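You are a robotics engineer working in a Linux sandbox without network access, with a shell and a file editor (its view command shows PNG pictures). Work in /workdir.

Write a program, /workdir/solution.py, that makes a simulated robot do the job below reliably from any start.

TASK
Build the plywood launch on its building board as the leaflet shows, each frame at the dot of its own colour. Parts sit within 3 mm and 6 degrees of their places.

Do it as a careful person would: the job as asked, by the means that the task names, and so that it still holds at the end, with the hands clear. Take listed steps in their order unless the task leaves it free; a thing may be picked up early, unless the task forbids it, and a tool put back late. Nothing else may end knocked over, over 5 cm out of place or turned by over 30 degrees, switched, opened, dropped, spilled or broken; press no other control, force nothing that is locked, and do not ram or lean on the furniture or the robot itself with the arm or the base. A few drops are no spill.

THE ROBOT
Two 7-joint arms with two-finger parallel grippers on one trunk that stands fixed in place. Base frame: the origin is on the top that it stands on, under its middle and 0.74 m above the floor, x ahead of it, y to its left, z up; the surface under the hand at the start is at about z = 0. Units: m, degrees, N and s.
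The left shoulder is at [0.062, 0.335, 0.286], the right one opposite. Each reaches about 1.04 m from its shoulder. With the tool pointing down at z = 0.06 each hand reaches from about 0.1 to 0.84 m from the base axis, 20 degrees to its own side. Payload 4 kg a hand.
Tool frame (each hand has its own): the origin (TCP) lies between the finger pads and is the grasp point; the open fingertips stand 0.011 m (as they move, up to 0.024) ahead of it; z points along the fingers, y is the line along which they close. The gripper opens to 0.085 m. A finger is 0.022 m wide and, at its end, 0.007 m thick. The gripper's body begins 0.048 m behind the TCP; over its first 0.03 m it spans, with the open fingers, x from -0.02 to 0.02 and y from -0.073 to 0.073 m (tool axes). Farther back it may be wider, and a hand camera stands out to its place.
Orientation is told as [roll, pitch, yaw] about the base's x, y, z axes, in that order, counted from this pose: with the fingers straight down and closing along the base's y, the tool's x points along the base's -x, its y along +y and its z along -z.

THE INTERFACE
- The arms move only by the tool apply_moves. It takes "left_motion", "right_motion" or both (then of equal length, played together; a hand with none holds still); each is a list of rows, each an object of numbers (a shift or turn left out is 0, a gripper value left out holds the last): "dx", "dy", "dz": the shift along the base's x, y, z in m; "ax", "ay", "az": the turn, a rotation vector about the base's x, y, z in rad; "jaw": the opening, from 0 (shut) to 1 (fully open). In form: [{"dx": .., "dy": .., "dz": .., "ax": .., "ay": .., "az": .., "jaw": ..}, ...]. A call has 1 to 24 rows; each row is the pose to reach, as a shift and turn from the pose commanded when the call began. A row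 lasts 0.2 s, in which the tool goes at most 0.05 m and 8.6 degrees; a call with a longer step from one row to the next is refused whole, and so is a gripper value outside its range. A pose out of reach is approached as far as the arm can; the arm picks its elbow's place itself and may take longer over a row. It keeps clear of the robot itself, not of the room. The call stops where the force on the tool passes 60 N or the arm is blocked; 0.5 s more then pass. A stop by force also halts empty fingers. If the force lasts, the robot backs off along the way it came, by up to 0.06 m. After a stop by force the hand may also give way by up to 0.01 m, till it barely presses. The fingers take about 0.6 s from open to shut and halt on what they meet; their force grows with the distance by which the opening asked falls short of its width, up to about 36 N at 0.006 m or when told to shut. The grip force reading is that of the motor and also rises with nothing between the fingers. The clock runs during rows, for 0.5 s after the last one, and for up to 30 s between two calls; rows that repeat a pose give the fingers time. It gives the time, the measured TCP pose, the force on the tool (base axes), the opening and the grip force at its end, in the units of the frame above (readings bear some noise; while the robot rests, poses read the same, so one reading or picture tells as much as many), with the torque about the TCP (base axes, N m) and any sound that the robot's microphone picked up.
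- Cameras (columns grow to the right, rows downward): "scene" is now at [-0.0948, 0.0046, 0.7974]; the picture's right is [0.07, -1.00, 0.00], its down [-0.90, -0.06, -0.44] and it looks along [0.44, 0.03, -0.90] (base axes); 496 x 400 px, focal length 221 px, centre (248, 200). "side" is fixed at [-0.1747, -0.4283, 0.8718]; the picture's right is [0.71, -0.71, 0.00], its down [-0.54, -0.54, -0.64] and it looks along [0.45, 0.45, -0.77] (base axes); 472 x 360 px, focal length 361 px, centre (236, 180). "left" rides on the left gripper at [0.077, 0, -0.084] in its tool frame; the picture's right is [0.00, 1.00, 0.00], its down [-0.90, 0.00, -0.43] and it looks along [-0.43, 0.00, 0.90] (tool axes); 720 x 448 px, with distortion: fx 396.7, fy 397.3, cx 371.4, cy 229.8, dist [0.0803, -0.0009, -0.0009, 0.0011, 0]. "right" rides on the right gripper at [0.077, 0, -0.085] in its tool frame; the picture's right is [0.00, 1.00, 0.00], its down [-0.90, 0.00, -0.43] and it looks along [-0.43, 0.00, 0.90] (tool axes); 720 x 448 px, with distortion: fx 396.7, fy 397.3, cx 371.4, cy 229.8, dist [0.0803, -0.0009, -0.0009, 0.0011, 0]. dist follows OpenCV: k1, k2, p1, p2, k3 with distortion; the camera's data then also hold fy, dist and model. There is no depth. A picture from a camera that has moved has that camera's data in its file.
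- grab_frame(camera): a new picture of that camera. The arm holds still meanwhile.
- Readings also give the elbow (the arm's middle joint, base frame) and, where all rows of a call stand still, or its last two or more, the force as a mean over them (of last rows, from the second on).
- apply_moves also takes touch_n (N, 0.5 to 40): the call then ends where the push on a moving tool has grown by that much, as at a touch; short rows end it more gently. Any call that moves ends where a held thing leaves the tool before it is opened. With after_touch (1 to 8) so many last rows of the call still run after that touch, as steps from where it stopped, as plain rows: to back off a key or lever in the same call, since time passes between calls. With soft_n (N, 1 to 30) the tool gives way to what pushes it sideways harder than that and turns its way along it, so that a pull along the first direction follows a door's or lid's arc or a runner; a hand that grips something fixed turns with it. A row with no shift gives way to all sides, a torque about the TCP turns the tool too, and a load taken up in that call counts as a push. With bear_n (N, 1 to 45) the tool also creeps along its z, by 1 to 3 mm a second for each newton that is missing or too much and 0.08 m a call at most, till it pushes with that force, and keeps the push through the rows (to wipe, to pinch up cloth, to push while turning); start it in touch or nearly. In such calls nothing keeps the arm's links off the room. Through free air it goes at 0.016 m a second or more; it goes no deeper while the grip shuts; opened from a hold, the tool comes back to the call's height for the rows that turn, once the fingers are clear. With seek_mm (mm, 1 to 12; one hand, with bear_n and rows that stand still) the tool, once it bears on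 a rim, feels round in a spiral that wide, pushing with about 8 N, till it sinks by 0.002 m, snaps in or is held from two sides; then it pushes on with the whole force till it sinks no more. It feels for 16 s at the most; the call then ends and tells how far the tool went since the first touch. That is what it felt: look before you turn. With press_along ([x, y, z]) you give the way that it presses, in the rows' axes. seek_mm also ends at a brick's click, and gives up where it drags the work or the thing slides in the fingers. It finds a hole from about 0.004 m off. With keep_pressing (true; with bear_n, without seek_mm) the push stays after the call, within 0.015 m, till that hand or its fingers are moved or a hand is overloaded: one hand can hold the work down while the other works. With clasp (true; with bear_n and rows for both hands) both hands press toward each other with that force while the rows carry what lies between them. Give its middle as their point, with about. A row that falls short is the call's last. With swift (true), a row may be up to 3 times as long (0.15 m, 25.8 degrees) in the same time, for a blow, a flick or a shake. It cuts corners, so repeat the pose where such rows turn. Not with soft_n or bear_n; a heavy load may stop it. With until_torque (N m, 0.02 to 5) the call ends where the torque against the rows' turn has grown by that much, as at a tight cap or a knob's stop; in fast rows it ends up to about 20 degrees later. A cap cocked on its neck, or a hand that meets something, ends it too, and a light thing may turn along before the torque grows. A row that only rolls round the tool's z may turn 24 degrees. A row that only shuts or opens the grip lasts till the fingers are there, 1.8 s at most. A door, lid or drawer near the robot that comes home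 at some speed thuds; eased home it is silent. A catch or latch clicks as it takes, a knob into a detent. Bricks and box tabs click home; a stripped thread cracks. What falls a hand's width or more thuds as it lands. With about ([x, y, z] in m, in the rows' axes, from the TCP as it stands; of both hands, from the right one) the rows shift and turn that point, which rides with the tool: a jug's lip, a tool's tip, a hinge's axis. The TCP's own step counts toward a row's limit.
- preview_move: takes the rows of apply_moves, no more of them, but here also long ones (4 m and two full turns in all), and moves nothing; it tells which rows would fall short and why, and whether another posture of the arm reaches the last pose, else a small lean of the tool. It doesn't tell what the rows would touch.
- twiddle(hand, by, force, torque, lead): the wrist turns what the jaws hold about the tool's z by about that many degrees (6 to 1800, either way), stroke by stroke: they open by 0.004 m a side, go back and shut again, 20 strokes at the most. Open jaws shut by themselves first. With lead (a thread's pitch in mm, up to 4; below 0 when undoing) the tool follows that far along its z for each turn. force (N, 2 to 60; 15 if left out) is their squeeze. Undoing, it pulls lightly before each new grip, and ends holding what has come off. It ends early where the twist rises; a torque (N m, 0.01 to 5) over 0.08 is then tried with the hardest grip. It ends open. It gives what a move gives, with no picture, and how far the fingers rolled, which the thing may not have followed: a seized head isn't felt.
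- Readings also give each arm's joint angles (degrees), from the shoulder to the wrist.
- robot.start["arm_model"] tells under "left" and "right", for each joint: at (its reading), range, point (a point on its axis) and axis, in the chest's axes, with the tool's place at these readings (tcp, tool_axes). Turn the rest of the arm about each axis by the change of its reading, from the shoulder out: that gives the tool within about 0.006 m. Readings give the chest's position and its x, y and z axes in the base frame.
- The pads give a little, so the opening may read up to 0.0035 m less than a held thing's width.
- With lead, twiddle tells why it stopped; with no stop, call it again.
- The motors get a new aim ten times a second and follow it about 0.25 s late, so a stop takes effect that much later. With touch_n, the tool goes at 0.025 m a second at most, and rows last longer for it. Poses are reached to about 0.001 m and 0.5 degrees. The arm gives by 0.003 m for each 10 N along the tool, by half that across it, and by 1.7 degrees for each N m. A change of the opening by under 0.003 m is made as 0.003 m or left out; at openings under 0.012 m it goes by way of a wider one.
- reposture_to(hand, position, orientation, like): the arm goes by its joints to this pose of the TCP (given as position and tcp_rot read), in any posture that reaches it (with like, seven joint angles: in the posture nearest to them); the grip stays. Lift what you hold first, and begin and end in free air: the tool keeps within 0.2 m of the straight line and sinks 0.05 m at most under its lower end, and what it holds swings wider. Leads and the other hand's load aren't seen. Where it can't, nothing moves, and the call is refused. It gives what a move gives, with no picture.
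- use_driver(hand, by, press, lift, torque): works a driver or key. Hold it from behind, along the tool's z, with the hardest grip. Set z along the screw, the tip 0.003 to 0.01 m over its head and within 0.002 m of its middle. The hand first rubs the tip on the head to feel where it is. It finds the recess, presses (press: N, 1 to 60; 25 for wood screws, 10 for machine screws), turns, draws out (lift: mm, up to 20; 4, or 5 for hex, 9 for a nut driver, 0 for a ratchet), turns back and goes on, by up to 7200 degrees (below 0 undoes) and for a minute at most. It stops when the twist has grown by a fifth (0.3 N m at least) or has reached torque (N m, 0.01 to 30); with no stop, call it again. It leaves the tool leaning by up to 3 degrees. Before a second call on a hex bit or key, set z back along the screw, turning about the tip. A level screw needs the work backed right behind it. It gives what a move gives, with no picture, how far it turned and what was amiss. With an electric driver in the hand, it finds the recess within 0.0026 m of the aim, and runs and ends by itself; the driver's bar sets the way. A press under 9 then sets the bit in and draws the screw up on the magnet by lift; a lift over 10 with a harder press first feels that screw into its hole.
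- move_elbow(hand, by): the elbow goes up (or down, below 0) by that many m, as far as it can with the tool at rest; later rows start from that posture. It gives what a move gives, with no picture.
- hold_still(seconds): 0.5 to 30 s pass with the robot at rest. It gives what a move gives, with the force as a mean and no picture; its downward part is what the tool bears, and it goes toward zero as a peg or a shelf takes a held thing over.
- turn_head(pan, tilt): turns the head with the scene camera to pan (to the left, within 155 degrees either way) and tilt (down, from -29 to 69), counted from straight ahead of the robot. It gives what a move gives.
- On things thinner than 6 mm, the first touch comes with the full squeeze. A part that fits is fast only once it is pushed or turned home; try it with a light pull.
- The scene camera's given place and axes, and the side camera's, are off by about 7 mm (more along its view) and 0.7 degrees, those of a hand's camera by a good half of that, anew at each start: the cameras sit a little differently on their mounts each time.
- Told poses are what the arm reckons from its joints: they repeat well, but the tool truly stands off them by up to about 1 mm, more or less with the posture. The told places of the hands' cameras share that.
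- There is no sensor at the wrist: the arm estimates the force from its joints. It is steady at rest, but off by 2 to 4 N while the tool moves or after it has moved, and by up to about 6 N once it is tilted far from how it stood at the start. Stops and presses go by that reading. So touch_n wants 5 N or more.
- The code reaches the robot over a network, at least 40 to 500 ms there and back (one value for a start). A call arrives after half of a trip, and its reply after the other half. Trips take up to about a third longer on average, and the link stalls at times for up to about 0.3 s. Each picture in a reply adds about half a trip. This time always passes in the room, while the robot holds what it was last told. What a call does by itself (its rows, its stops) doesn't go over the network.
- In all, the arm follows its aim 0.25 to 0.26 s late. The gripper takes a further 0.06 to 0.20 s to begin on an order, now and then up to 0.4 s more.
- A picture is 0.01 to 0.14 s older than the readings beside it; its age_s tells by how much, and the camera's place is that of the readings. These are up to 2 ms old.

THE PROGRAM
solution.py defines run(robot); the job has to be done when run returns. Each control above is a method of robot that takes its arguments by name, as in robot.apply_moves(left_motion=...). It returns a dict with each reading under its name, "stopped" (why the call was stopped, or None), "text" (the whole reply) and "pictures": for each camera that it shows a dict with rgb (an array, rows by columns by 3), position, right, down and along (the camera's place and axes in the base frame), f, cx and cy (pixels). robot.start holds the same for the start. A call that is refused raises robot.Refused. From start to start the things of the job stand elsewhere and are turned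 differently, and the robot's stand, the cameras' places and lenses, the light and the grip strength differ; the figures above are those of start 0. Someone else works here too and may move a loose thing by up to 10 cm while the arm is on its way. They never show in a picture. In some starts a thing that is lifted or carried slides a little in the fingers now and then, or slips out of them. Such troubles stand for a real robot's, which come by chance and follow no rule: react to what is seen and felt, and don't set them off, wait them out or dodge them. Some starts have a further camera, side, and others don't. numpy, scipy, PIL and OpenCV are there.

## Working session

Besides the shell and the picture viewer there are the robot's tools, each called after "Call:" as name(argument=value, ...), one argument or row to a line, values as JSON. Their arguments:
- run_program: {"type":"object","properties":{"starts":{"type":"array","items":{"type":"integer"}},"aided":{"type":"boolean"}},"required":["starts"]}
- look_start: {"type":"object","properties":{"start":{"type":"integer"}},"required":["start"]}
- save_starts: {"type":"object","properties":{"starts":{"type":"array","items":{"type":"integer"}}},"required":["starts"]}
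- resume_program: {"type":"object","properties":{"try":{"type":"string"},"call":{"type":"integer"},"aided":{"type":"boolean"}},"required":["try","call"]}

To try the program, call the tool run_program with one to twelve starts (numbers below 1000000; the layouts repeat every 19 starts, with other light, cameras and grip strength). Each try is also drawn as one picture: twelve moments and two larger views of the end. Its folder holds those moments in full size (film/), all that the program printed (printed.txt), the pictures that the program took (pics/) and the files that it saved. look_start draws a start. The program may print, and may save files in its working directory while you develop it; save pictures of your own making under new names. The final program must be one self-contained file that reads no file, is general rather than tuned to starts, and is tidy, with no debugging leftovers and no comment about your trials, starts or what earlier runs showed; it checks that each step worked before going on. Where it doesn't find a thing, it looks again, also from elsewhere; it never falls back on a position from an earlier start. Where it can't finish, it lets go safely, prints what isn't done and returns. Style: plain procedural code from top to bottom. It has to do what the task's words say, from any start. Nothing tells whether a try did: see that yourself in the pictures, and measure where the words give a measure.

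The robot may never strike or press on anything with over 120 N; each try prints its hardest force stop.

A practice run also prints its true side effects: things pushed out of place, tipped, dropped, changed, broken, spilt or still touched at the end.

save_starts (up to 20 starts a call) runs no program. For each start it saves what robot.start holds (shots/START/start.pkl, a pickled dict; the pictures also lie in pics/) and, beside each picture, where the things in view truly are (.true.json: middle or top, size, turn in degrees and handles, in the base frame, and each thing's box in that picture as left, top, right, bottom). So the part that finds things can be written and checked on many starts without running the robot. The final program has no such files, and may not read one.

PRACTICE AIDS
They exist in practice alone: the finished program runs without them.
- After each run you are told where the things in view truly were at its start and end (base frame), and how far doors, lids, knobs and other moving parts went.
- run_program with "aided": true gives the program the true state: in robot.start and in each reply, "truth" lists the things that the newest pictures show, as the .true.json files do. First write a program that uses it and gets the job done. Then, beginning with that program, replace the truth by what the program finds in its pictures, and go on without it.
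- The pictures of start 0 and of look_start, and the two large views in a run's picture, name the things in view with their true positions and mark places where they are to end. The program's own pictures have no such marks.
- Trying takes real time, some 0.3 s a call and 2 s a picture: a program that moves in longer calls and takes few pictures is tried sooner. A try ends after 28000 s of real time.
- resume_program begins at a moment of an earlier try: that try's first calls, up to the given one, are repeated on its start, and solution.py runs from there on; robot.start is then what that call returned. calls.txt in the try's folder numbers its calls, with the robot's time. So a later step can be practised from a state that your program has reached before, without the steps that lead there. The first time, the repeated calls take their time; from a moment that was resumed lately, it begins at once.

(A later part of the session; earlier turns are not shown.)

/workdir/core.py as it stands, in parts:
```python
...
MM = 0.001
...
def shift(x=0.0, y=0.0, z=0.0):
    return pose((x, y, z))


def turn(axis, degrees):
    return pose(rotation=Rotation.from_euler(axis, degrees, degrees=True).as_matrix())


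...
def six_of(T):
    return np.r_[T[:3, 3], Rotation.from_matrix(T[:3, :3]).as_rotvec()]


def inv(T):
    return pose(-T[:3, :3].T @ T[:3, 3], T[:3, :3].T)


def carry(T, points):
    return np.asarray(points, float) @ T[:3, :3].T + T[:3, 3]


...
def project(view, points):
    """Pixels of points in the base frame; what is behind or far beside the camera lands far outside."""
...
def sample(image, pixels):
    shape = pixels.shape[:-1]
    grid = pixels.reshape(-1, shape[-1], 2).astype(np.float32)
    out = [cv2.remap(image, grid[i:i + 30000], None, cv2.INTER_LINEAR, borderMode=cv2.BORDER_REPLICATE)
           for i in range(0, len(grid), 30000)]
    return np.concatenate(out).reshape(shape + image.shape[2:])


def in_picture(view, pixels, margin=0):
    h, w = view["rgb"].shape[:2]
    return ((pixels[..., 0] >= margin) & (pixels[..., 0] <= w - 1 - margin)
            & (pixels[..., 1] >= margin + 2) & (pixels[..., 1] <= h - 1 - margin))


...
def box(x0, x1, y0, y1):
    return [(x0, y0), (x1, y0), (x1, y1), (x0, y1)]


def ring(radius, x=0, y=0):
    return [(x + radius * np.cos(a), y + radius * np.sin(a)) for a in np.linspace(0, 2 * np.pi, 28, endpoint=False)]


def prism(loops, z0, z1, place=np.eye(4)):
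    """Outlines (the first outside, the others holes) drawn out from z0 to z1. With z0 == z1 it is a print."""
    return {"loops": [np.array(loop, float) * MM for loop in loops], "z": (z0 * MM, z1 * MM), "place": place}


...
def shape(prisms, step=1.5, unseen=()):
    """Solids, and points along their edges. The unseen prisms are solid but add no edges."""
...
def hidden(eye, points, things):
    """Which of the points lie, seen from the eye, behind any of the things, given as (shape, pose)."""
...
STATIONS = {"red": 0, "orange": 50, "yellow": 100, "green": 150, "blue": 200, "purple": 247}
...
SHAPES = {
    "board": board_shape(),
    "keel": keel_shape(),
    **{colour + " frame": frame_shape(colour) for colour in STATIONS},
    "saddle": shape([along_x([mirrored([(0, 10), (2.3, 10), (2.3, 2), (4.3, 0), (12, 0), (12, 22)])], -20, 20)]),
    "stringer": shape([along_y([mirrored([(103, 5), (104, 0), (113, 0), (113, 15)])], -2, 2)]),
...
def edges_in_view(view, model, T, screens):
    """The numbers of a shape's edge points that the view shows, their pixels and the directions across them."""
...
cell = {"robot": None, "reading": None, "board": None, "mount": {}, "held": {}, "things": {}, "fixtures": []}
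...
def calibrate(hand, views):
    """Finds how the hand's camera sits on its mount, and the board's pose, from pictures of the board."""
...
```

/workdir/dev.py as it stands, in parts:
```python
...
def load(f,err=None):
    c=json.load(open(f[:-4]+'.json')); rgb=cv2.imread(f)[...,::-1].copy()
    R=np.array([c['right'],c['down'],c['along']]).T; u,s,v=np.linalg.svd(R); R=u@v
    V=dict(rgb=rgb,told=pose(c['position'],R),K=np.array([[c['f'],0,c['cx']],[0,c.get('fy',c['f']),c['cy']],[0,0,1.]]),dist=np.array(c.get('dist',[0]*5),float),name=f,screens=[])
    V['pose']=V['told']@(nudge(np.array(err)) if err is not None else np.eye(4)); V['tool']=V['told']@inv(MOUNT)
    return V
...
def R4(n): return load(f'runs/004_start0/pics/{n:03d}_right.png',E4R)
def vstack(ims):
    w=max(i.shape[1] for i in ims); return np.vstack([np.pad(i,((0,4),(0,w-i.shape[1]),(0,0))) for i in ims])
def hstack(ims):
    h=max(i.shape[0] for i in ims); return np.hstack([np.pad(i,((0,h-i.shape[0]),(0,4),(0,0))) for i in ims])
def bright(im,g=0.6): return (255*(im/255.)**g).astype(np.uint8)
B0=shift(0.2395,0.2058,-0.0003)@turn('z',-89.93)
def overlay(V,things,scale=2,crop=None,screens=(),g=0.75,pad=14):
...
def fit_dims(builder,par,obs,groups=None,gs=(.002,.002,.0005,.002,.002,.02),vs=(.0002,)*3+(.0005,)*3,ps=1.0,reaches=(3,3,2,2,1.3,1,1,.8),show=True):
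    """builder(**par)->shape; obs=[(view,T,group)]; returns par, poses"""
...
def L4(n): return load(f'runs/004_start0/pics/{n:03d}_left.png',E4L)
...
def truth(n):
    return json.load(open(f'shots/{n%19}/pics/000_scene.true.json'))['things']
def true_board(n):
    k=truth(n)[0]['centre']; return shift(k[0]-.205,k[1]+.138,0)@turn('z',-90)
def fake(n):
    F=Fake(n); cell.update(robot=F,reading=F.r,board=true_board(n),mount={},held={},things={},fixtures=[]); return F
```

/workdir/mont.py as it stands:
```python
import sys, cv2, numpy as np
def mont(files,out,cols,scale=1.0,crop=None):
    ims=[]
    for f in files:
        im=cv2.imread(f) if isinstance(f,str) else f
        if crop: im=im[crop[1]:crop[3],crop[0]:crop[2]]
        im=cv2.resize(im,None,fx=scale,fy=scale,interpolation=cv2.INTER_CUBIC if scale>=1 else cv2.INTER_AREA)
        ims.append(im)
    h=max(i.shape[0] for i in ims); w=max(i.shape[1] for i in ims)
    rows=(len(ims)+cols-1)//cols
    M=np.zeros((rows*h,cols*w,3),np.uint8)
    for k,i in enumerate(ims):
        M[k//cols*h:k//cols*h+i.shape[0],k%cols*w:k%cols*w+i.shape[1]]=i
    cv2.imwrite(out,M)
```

```bash
cd /workdir && cat >> dev.py <<'EOF'
DATA={1:'007',3:'007',8:'007',24:'008',29:'008',31:'008',32:'008',33:'008',36:'008',37:'008'}
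KIND={'plywood keel':'keel','ballast saddle':'saddle','deck stringer':'stringer','wheelhouse roof':'roof','ship funnel':'funnel'}
def true_things(n):
    out=[]
    for t in truth(n):
        k=KIND.get(t['name'],t['name'].replace(' dot','')); out.append((k,shift(t['centre'][0],t['centre'][1],t['foot_top_z'][0])@turn('z',t['yaw'])))
    return out
def data(n):
    f=f'cache/{n}.pkl'; F=fake(n%19)
    if not os.path.exists(f):
        os.makedirs('cache',exist_ok=True)
        B,log=pickle.load(open(f'runs/{DATA[n]}_start{n}/log.pkl','rb')); cell['board']=B; log=log[:10]
        for h,ids in (('left',[1,0,2] if n<19 else [2,0,1]),('right',[6,5,7] if n<19 else [7,5,6])):
            cell['board']=calibrate(h,[log[i] for i in ids])
        for V in log: V['pose']=V['told']@cell['mount'][V['camera']]; V.pop('slopes',None)
        pickle.dump((cell['board'],cell['mount'],log),open(f,'wb'))
    cell['board'],cell['mount'],log=pickle.load(open(f,'rb'))
    return log
EOF
cat > t3.py <<'EOF'
from dev import *
ims=[]
for n in DATA:
    log=data(n); print(n,[(six_of(m)*1e3).round(1).tolist() for m in cell['mount'].values()],(six_of(inv(true_board(n))@cell['board'])*1e3).round(1))
    if n in (29,32,33,36):
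        X,Y=np.meshgrid(np.arange(-450,700,1.25),np.arange(500,-330,-1.25)); P=carry(cell['board'],np.stack([X,Y,0*X+10],-1)*MM); S=[];W=[]
        for V in log:
            px=project(V,P); ok=in_picture(V,px)&~((px[...,1]>290)&((px[...,0]<230)|(px[...,0]>510))); im=sample(V['rgb'],px).astype(float); im[~ok]=np.nan; S.append(im); W.append(ok)
        im=np.nan_to_num(np.nanmedian(S,0)).astype(np.uint8)[...,::-1].copy(); im[sum(W)==1]//=2; ims.append(im)
mont(ims,'view/a.png',2)
EOF
python3 t3.py 2>&1 | grep -v Warn
```

```text
  im=np.nan_to_num(np.nanmedian(S,0)).astype(np.uint8)[...,::-1].copy(); im[sum(W)==1]//=2; ims.append(im)
1 [[2.8, 1.4, -2.5, -5.8, 0.8, -3.0], [2.7, -0.8, -6.4, -2.1, 3.2, 2.1]] [ 0.1  0.3 -0.  -0.1  0.  -3.1]
3 [[6.0, 0.1, 4.7, -2.0, -1.1, -1.9], [3.4, 4.3, -0.9, 0.2, -2.0, -3.0]] [-0.2  1.2  0.  -0.2 -0.1 -2.1]
8 [[0.6, 1.9, 11.6, 2.6, -6.4, -1.8], [1.6, 0.2, 3.3, -3.4, -5.0, 1.3]] [-0.2  0.9  0.  -0.2 -0.2 -1.4]
24 [[2.1, -3.4, -3.6, 4.2, -2.6, -5.6], [-0.6, 3.3, -0.3, 4.8, -5.5, -5.9]] [-0.4  0.2 -0.  -0.1 -0.1 -0.5]
29 [[-1.5, -0.1, 7.4, 0.6, 6.8, 1.5], [-3.3, 2.4, 1.7, -3.3, -0.4, 5.5]] [-0.5 -0.5  0.  -0.2  0.3  0.6]
31 [[1.4, 3.4, -1.8, 3.0, 6.3, 3.0], [1.6, 3.5, -2.5, -1.0, -1.5, 1.7]] [-0.1  0.1 -0.  -0.1  0.4  0.8]
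32 [[-1.1, 2.5, 3.9, 3.0, -4.1, -6.6], [-1.8, 0.6, -4.4, -2.5, -5.6, -2.8]] [ 0.7 -0.8 -0.  -0.2 -0.2  2.6]
33 [[1.3, -5.5, -1.3, 4.4, 4.4, -2.8], [-0.8, -1.9, -7.0, 7.7, -8.0, -0.1]] [-0.6 -0.  -0.  -0.1  0.1  2.5]
36 [[1.0, 1.4, 2.0, 1.3, 4.2, 3.0], [1.6, 1.2, 3.0, -1.1, -3.4, 5.0]] [-0.3  0.1  0.  -0.3  0.1 -2.1]
37 [[-0.1, 4.2, 4.8, 2.1, -5.8, -1.2], [4.9, -0.5, -4.6, 0.2, 5.0, -0.6]] [-0.1  0.7 -0.  -0.  -0.1 -3.2]
```

View /workdir/view/a.png

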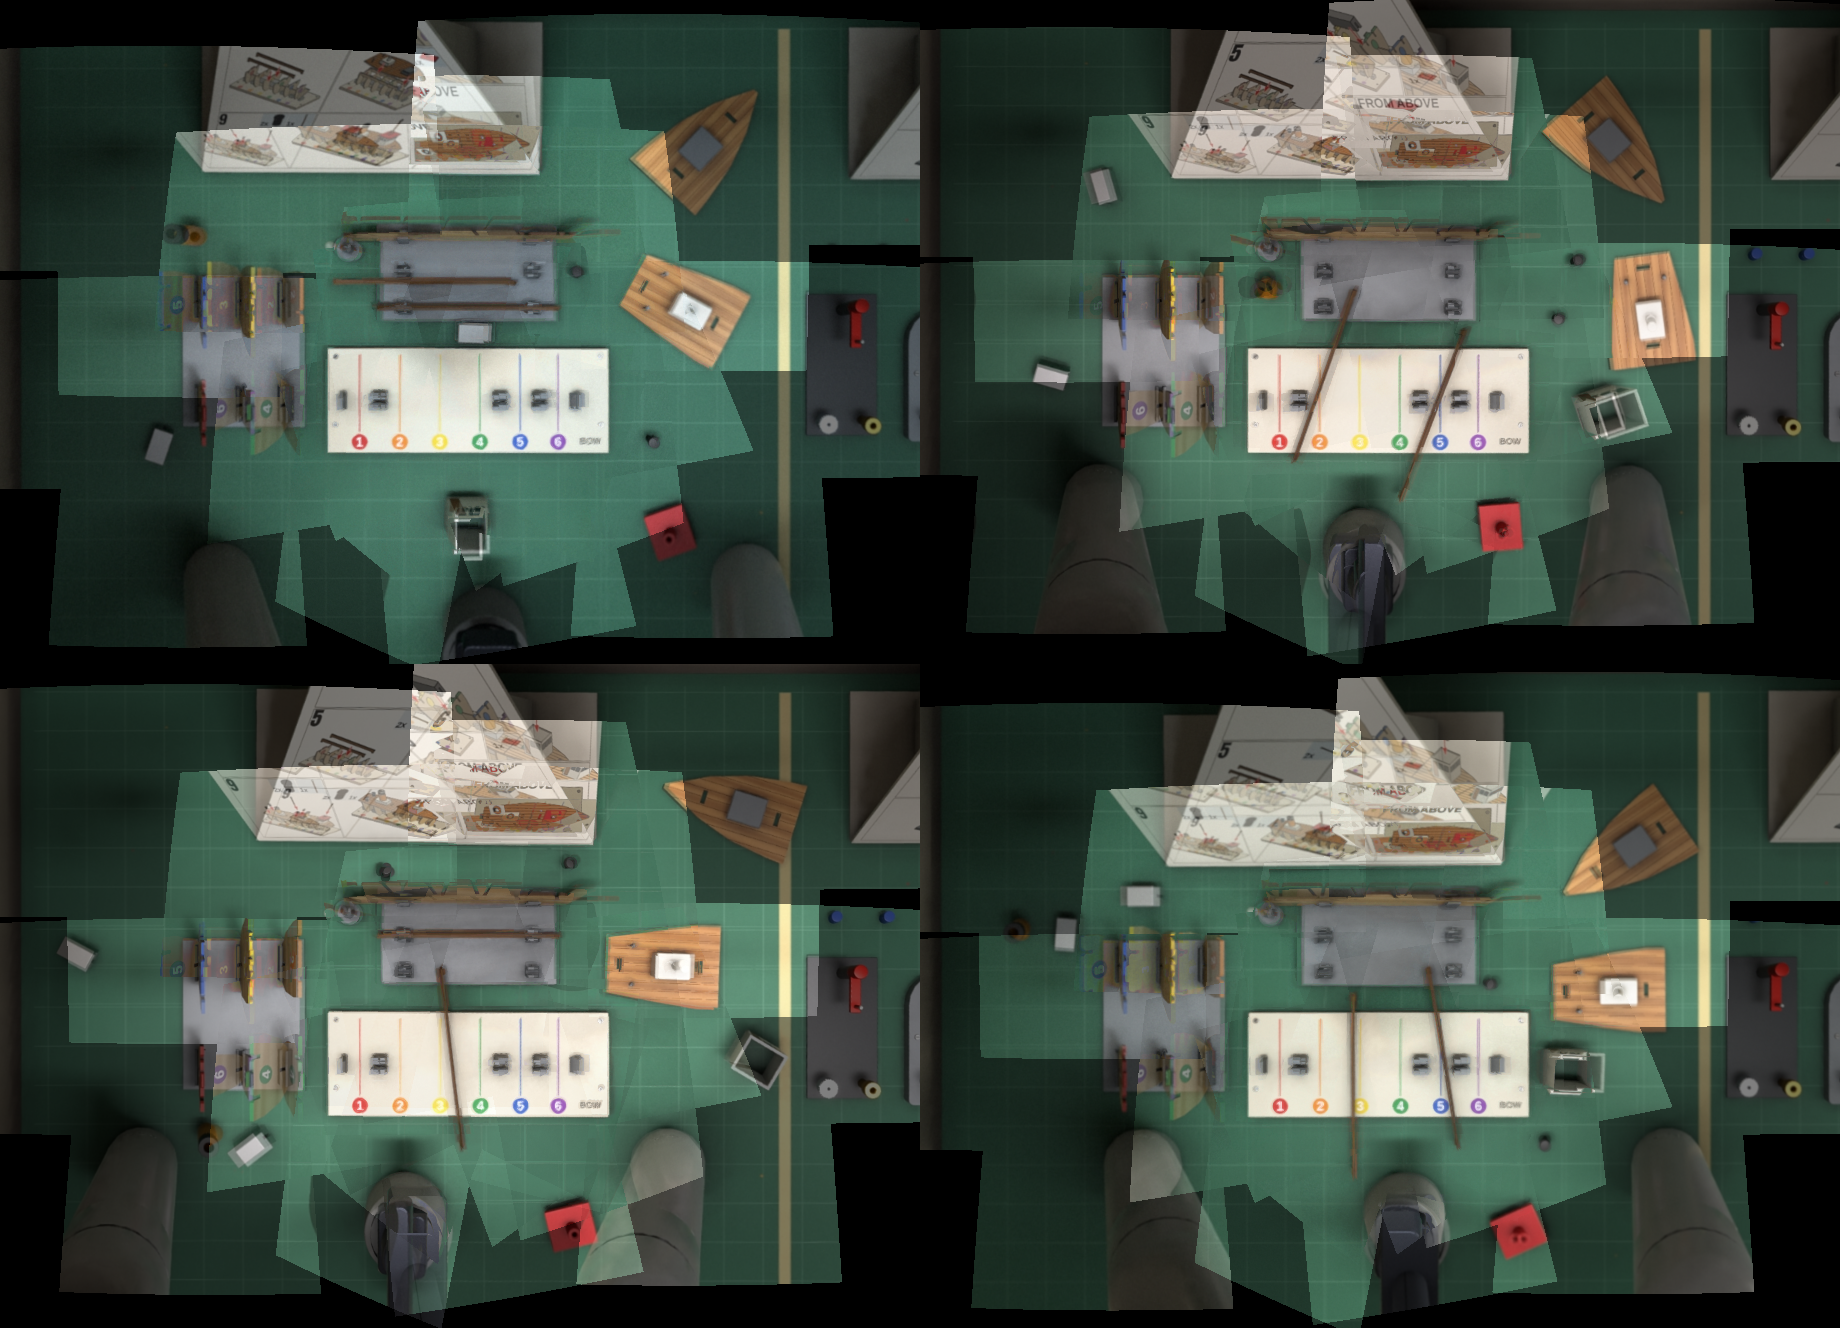

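```bash
cd /workdir && cat > t3.py <<'EOF'
from dev import *
def z(V,c,s): return cv2.resize(bright(V['rgb'][c[1]:c[3],c[0]:c[2],::-1]),None,fx=s,fy=s,interpolation=cv2.INTER_CUBIC)
a=hstack([z(R4(37),(80,0,600,330),1.8),z(R4(34),(120,30,620,330),1.8)])
b=hstack([z(L4(74),(130,20,590,330),2.0),z(L4(78),(300,0,720,240),2.2)])
cv2.imwrite('view/a.png',vstack([a,b]))
EOF
python3 t3.py
```

```text
(no output)
```

View /workdir/view/a.png

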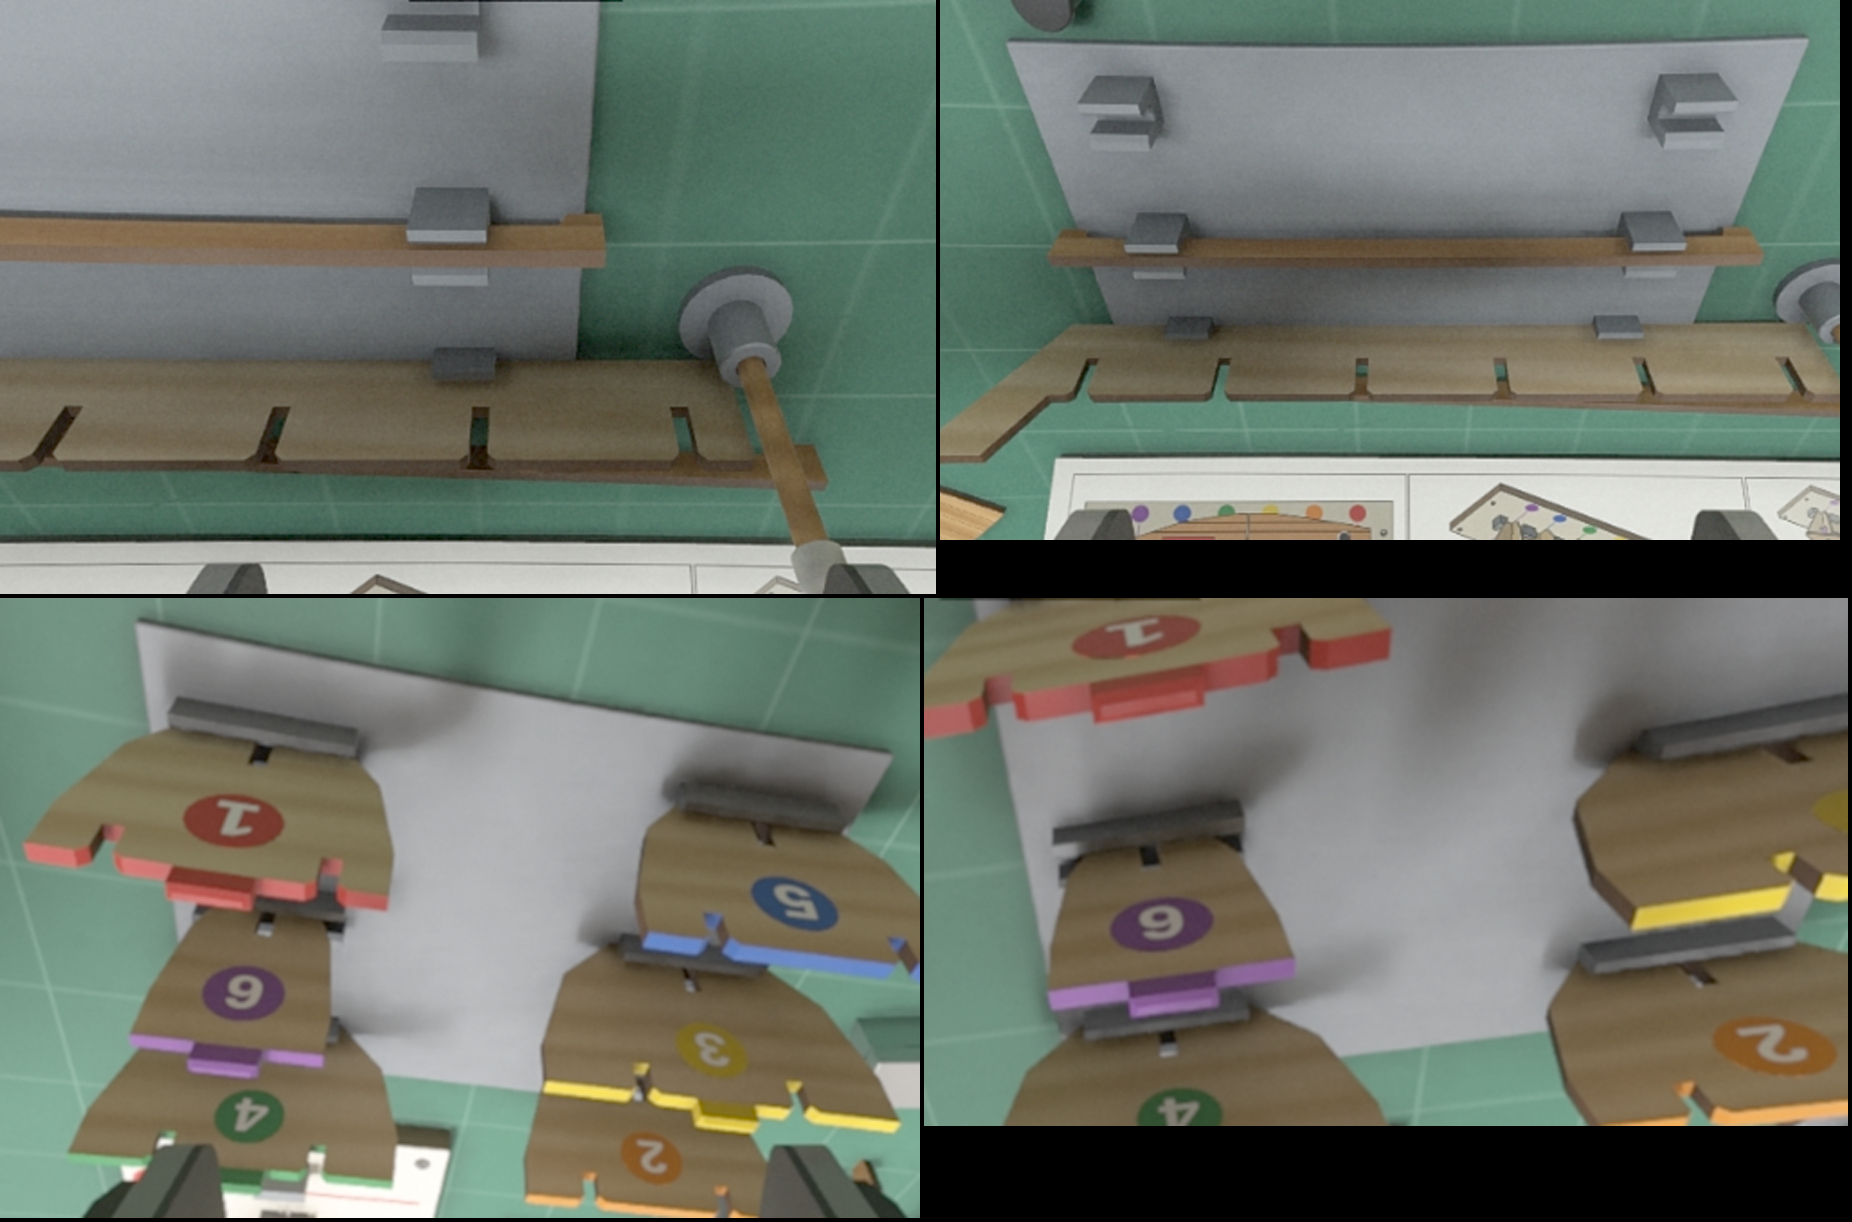

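```bash
cd /workdir && cat > t3.py <<'EOF'
from dev import *
def krack(x0,x1,y0,y1,a,b,l,g,t,h,s1,s2,k,hk,gk,tk):
    it=[prism([box(x0,x1,y0,y1)],0,4)]
    for x in (a,b):
        for y in (s1,s2):
            for s in (1,-1): it.append(prism([box(x-l,x+l,y+s*g,y+s*(g+t))],4,h))
        for s in (1,-1): it.append(prism([box(x-l,x+l,k+s*gk,k+s*(gk+tk))],4,hk))
    return shape(it,1.0)
logs={n:(data(n),cell['board']) for n in (32,36,3,1)}
keel=(SHAPES['keel'],shift(.138,.205,.004))
obs=[]
for g,(n,(log,B)) in enumerate(logs.items()):
    for V in log:
        V['screens']=V['screens']+[(keel[0],B@keel[1])]
        if len(edges_in_view(V,krack(23,243,100,220,55,215,7,2.6,3,20,115,160,205,14,2.6,3),B,[])[0])>200: obs.append((V,B,0))
for i in (34,37,41):
    V=R4(i); V['screens']=[(keel[0],B0@keel[1]),(SHAPES['stringer'],B0@shift(.135,.16,.007))]; obs.append((V,B0,0))
p,Ts=fit_dims(krack,dict(x0=25,x1=245,y0=100,y1=220,a=55,b=215,l=7,g=2.6,t=3,h=20,s1=115,s2=160,k=205,hk=14,gk=2.6,tk=3),obs,gs=(1e-5,)*6,vs=(.0006,)*3+(.001,)*3,ps=3)
ims=[overlay(obs[i][0],[(krack(**p),Ts[i])],2,'auto') for i in (-3,0)]
def stand(x,y,r,h,r2,h2,rm,hm,rc,hc): return shape([prism([ring(r,x,y)],0,h),prism([ring(r2,x,y)],h,h2),prism([ring(rm,x,y)],h2,hm),prism([ring(rc,x,y)],hm,hc)],1.0)
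p0=dict(x=-15.4,y=189,r=15,h=3,r2=7,h2=24,rm=3,hm=72,rc=4,hc=82)
obs=[o for o in obs if len(edges_in_view(o[0],stand(**p0),o[1],[])[0])>100]
p,Ts=fit_dims(stand,p0,obs,gs=(1e-5,)*6,vs=(.0006,)*3+(.001,)*3,ps=3)
ims.append(hstack([overlay(obs[i][0],[(stand(**p),Ts[i])],3,'auto') for i in (-1,-2,0,1,2,3)]))
def frack(x0,x1,y0,y1,l,g,t,h):
    it=[prism([box(x0,x1,y0,y1)],0,4)]
    for x in (-200,-147.5,-95):
        for y in (-5,125):
            for s in (1,-1): it.append(prism([box(x+s*g,x+s*(g+t),y-l,y+l)],4,h))
    return shape(it,1.0)
obs=[]
p0=dict(x0=-218,x1=-78,y0=-33,y1=152,l=20,g=2.6,t=4,h=14)
fr=lambda B:[(SHAPES[k],B@inv(true_board(0))@T) for k,T in true_things(0)[1:7]]
for V,B in [(V,B) for log,B in logs.values() for V in log]+[(L4(i),B0) for i in (70,74,78,81)]:
    V['screens']=V['screens']+fr(B)
    if len(edges_in_view(V,frack(**p0),B,[])[0])>300: obs.append((V,B,0))
p,Ts=fit_dims(frack,p0,obs,gs=(1e-5,)*6,vs=(.0006,)*3+(.001,)*3,ps=3)
ims.append(hstack([overlay(obs[i][0],[(frack(**p),Ts[i])],2,'auto') for i in (-3,-4)]))
cv2.imwrite('view/a.png',vstack([hstack(ims[:2])]+ims[2:]))
EOF
python3 t3.py
```

```text
x0=25.28(0.11) x1=244.53(0.12) y0=99.85(0.10) y1=219.31(0.11) a=54.91(0.11) b=214.80(0.12) l=8.12(0.02) g=3.12(0.02) t=3.51(0.02) h=22.04(0.05) s1=114.62(0.10) s2=159.55(0.10) k=202.58(0.11) hk=17.67(0.08) gk=2.64(0.06) tk=1.95(0.06) | inl 0.70
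 groups [[-0.0, -0.0, -0.0, 0.0, 0.0, 0.0]]
x=-15.75(0.15) y=190.13(0.14) r=14.14(0.02) h=0.29(0.07) r2=6.97(0.02) h2=17.68(0.07) rm=2.99(0.02) hm=72.06(0.14) rc=4.64(0.04) hc=76.85(0.18) | inl 0.88
 groups [[-0.0, 0.0, 0.0, 0.0, 0.0, 0.0]]
x0=-221.25(0.03) x1=-73.05(0.03) y0=-34.71(0.05) y1=154.29(0.05) l=22.01(0.03) g=3.94(0.03) t=2.74(0.03) h=14.11(0.05) | inl 0.79
 groups [[0.0, -0.0, 0.0, -0.0, 0.0, 0.0]]
```

View /workdir/view/a.png

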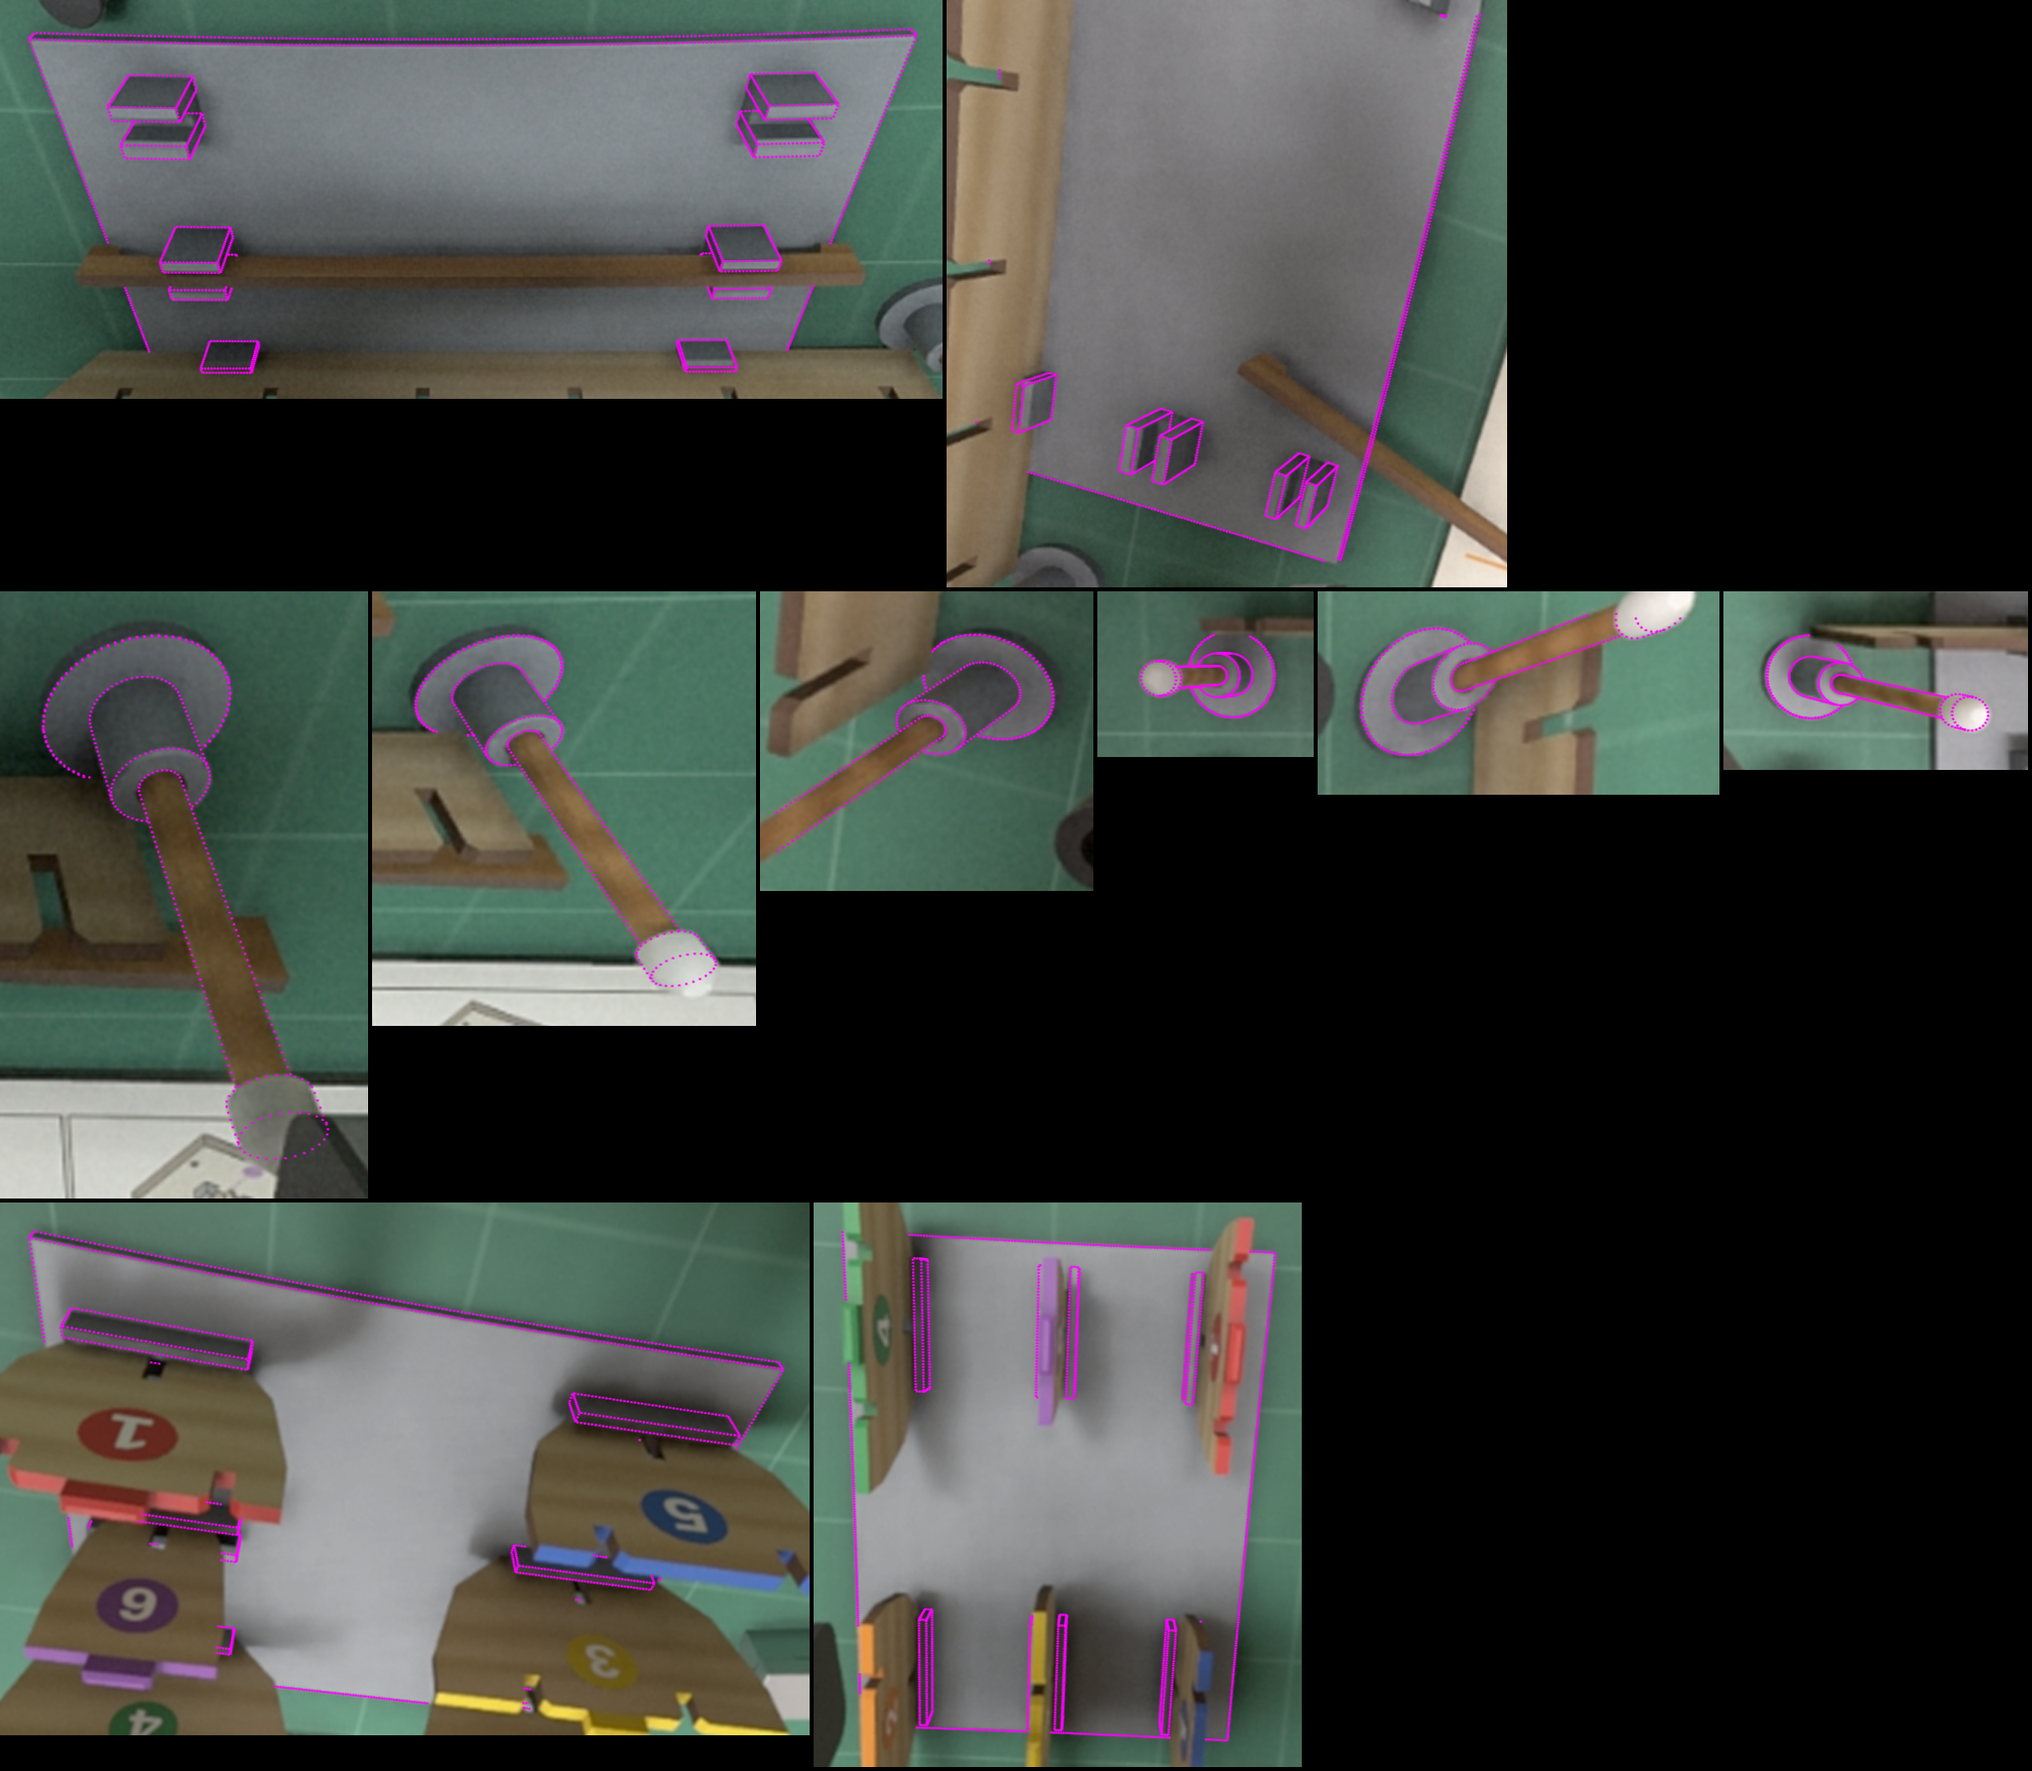

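```bash
cd /workdir && cat > t3.py <<'EOF'
from dev import *
import collections
PTS={'aft deck':[(-50,10,4),(-25,30,4),(50,35,4),(50,-35,4),(-25,-30,4)],'casing':[(-6,10,18),(27,-10,18)],'fore deck':[(20,10,4),(-60,30,4),(-60,-30,4),(55,0,4)],'block':[(-20,0,18)],
'stringer':[(x,0,15) for x in range(-100,101,40)],'keel':[(-60,0,36),(40,0,36),(-60,2,20),(-60,-2,20)],'saddle':[(0,0,22),(10,5,22)],'roof':[(18,18,10),(-18,-18,10)],'funnel':[(9.5,0,42),(-9.5,0,42)],
'funnel side':[(12*np.cos(a),12*np.sin(a),15) for a in range(6)],'wheelhouse':[(0,20.5,44),(0,-20.5,44),(23.5,0,44)],'wh side':[(25,0,10),(-25,0,10),(10,22,10),(10,-22,10)],
**{c+' frame':[(0,13,62),(0,-13,62)] for c in STATIONS},**{c+' dot':[(2.1,7,43),(-2.1,7,43)] for c in STATIONS},'frame face':[(2.1,20,35),(-2.1,20,35)]}
OWN={'casing':'aft deck','block':'fore deck','funnel side':'funnel','wh side':'wheelhouse','frame face':'yellow frame',**{c+' dot':c+' frame' for c in STATIONS}}
S=collections.defaultdict(list)
BOL={32:[(371,174),(347,102)],33:[(32,247),(263,256)],36:[(262,100),(330,-97)],29:[(271,159),(366,-53)]}
for n in DATA:
    log=data(n); th=true_things(n); B=cell['board']; scr=[(SHAPES[k],T) for k,T in th]
    for V in log:
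        rgb=cv2.GaussianBlur(V['rgb'].astype(np.float32),(0,0),.7)+2; m=rgb[...,1]>1.25*rgb[...,0]; mat=np.median(rgb[m],0); S['MAT'].append(mat); eye=V['pose'][:3,3]
        def add(name,P):
            px=project(V,P); ok=in_picture(V,px,3)&~hidden(eye,P,scr+V['screens'])
            if ok.any(): S[name]+=list(sample(rgb,px[ok])/mat)
        for name,pts in PTS.items():
            for k,T in th:
                if k==OWN.get(name,name): add(name,carry(T,np.array(pts)*MM))
        add('board',carry(B,np.array([(75,30,12),(125,-30,12),(280,30,12)])*MM)); add('rack',carry(B,np.array([(130,135,4),(-150,60,4)])*MM)); add('tape',carry(B,np.array([(540,-100,0),(540,200,0)])*MM))
        add('mast cap',carry(B,np.array([(-15,188,82)])*MM))
        if n in BOL: add('bollard',carry(B,np.array([(*p,14) for p in BOL[n]])*MM))
        S['mat']+=list(rgb[m][::2000]/mat)
print(np.percentile(S.pop('MAT'),[0,50,100],axis=0).round())
for k,v in S.items():
    v=np.log(v); f=np.c_[v[:,0]-v[:,1],v[:,2]-v[:,1],v[:,1]]
    print('%-13s %4d'%(k,len(v)),*[np.percentile(f[:,i],[5,25,50,75,95]).round(2) for i in range(3)])
EOF
python3 t3.py
```

```text
[[ 47.  79.  65.]
 [ 67. 106.  86.]
 [106. 153. 121.]]
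stringer       704 [0.58 0.66 0.7  0.74 0.78] [-0.11 -0.06 -0.02  0.02  0.08] [-0.73 -0.47 -0.34 -0.23 -0.01]
keel           123 [0.56 0.61 0.64 0.67 0.7 ] [-0.14 -0.1  -0.02  0.02  0.08] [-0.63 -0.43 -0.29 -0.03  0.12]
saddle          91 [0.44 0.45 0.46 0.48 0.5 ] [0.15 0.19 0.2  0.21 0.22] [0.05 0.31 0.48 0.64 0.8 ]
board          177 [0.41 0.47 0.49 0.51 0.52] [0.1  0.12 0.13 0.14 0.19] [0.52 0.66 0.73 0.8  0.91]
rack           106 [0.41 0.43 0.44 0.45 0.47] [0.2  0.22 0.22 0.23 0.24] [-0.36  0.05  0.21  0.38  0.57]
mat           7266 [-0.08 -0.03  0.    0.03  0.11] [-0.04 -0.01  0.    0.01  0.03] [-0.47 -0.13 -0.    0.08  0.22]
aft deck       151 [0.69 0.73 0.76 0.78 0.82] [-0.25 -0.23 -0.18 -0.13 -0.08] [0.04 0.14 0.23 0.3  0.38]
casing          49 [0.39 0.44 0.47 0.48 0.5 ] [0.16 0.17 0.18 0.2  0.24] [0.58 0.65 0.72 0.76 0.89]
fore deck       48 [0.71 0.74 0.75 0.78 0.82] [-0.31 -0.26 -0.24 -0.2  -0.15] [-0.07  0.06  0.2   0.27  0.38]
funnel          42 [0.34 0.44 0.46 0.48 0.51] [0.13 0.17 0.19 0.2  0.22] [-0.91 -0.67 -0.32 -0.17 -0.04]
funnel side     73 [0.39 0.57 0.77 0.87 0.94] [-1.54 -1.22 -0.56 -0.28 -0.12] [-0.84 -0.63 -0.49 -0.3  -0.12]
orange frame    35 [0.7  0.85 0.94 0.98 1.01] [-0.64 -0.59 -0.49 -0.42 -0.26] [0.03 0.1  0.18 0.52 0.61]
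yellow frame    54 [0.43 0.57 0.6  0.62 0.64] [-1.13 -0.95 -0.73 -0.48 -0.33] [0.29 0.43 0.72 0.79 0.84]
blue frame      50 [-0.02  0.09  0.2   0.28  0.3 ] [0.57 0.63 0.7  0.75 0.82] [-0.47 -0.17  0.05  0.24  0.28]
orange dot      20 [0.98 1.01 1.03 1.05 1.07] [-1.07 -0.98 -0.77 -0.55 -0.45] [-0.62 -0.53 -0.44 -0.36 -0.08]
yellow dot      27 [0.62 0.64 0.65 0.67 0.68] [-1.61 -1.39 -0.63 -0.55 -0.48] [-0.47 -0.4  -0.27 -0.15 -0.03]
blue dot        27 [-0.08 -0.01  0.26  0.33  0.46] [0.22 0.51 0.62 0.82 0.84] [-1.09 -0.93 -0.74 -0.32 -0.08]
frame face      27 [0.6  0.62 0.63 0.65 0.68] [-0.27 -0.24 -0.21 -0.18 -0.16] [-0.6  -0.5  -0.38 -0.25 -0.16]
mast cap        22 [0.38 0.45 0.46 0.47 0.49] [0.13 0.15 0.17 0.2  0.22] [0.46 0.56 0.73 0.91 1.05]
red frame       25 [1.05 1.12 1.16 1.21 1.47] [0.08 0.16 0.17 0.18 0.19] [-0.6  -0.08 -0.05  0.03  0.1 ]
green frame     39 [-0.3  -0.22 -0.07 -0.03 -0.  ] [-0.36 -0.33 -0.19 -0.17 -0.13] [0.25 0.3  0.48 0.57 0.63]
purple frame    22 [0.69 0.74 0.75 0.77 0.8 ] [0.59 0.63 0.65 0.67 0.69] [0.06 0.1  0.14 0.21 0.28]
red dot         15 [0.77 0.89 1.04 1.11 1.72] [-0.16 -0.05  0.03  0.1   0.17] [-1.45 -1.   -0.7  -0.42 -0.23]
green dot       21 [-0.44 -0.39 -0.07  0.04  0.17] [-0.46 -0.42 -0.35 -0.32 -0.26] [-0.7  -0.52 -0.39 -0.19 -0.06]
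purple dot      15 [0.69 0.74 0.77 0.83 1.04] [0.26 0.3  0.33 0.5  0.95] [-1.08 -0.97 -0.91 -0.77 -0.68]
wheelhouse      85 [0.39 0.44 0.46 0.48 0.49] [0.14 0.16 0.17 0.18 0.21] [0.41 0.59 0.66 0.71 0.77]
wh side         76 [0.31 0.38 0.4  0.41 0.45] [0.02 0.03 0.06 0.08 0.1 ] [-0.48 -0.3  -0.24 -0.1   0.04]
roof            41 [1.21 1.37 1.46 1.53 1.65] [0.21 0.22 0.23 0.24 0.26] [-0.75 -0.53 -0.43 -0.32 -0.13]
tape            22 [0.3  0.34 0.36 0.39 0.42] [-0.08 -0.07 -0.06 -0.05 -0.04] [0.25 0.3  0.36 0.41 0.47]
block           11 [0.42 0.42 0.42 0.43 0.43] [0.22 0.22 0.23 0.23 0.24] [0.19 0.2  0.21 0.29 0.34]
bollard         30 [0.31 0.45 0.47 0.48 0.5 ] [0.11 0.19 0.2  0.2  0.21] [-0.83 -0.6  -0.42 -0.23 -0.09]
```

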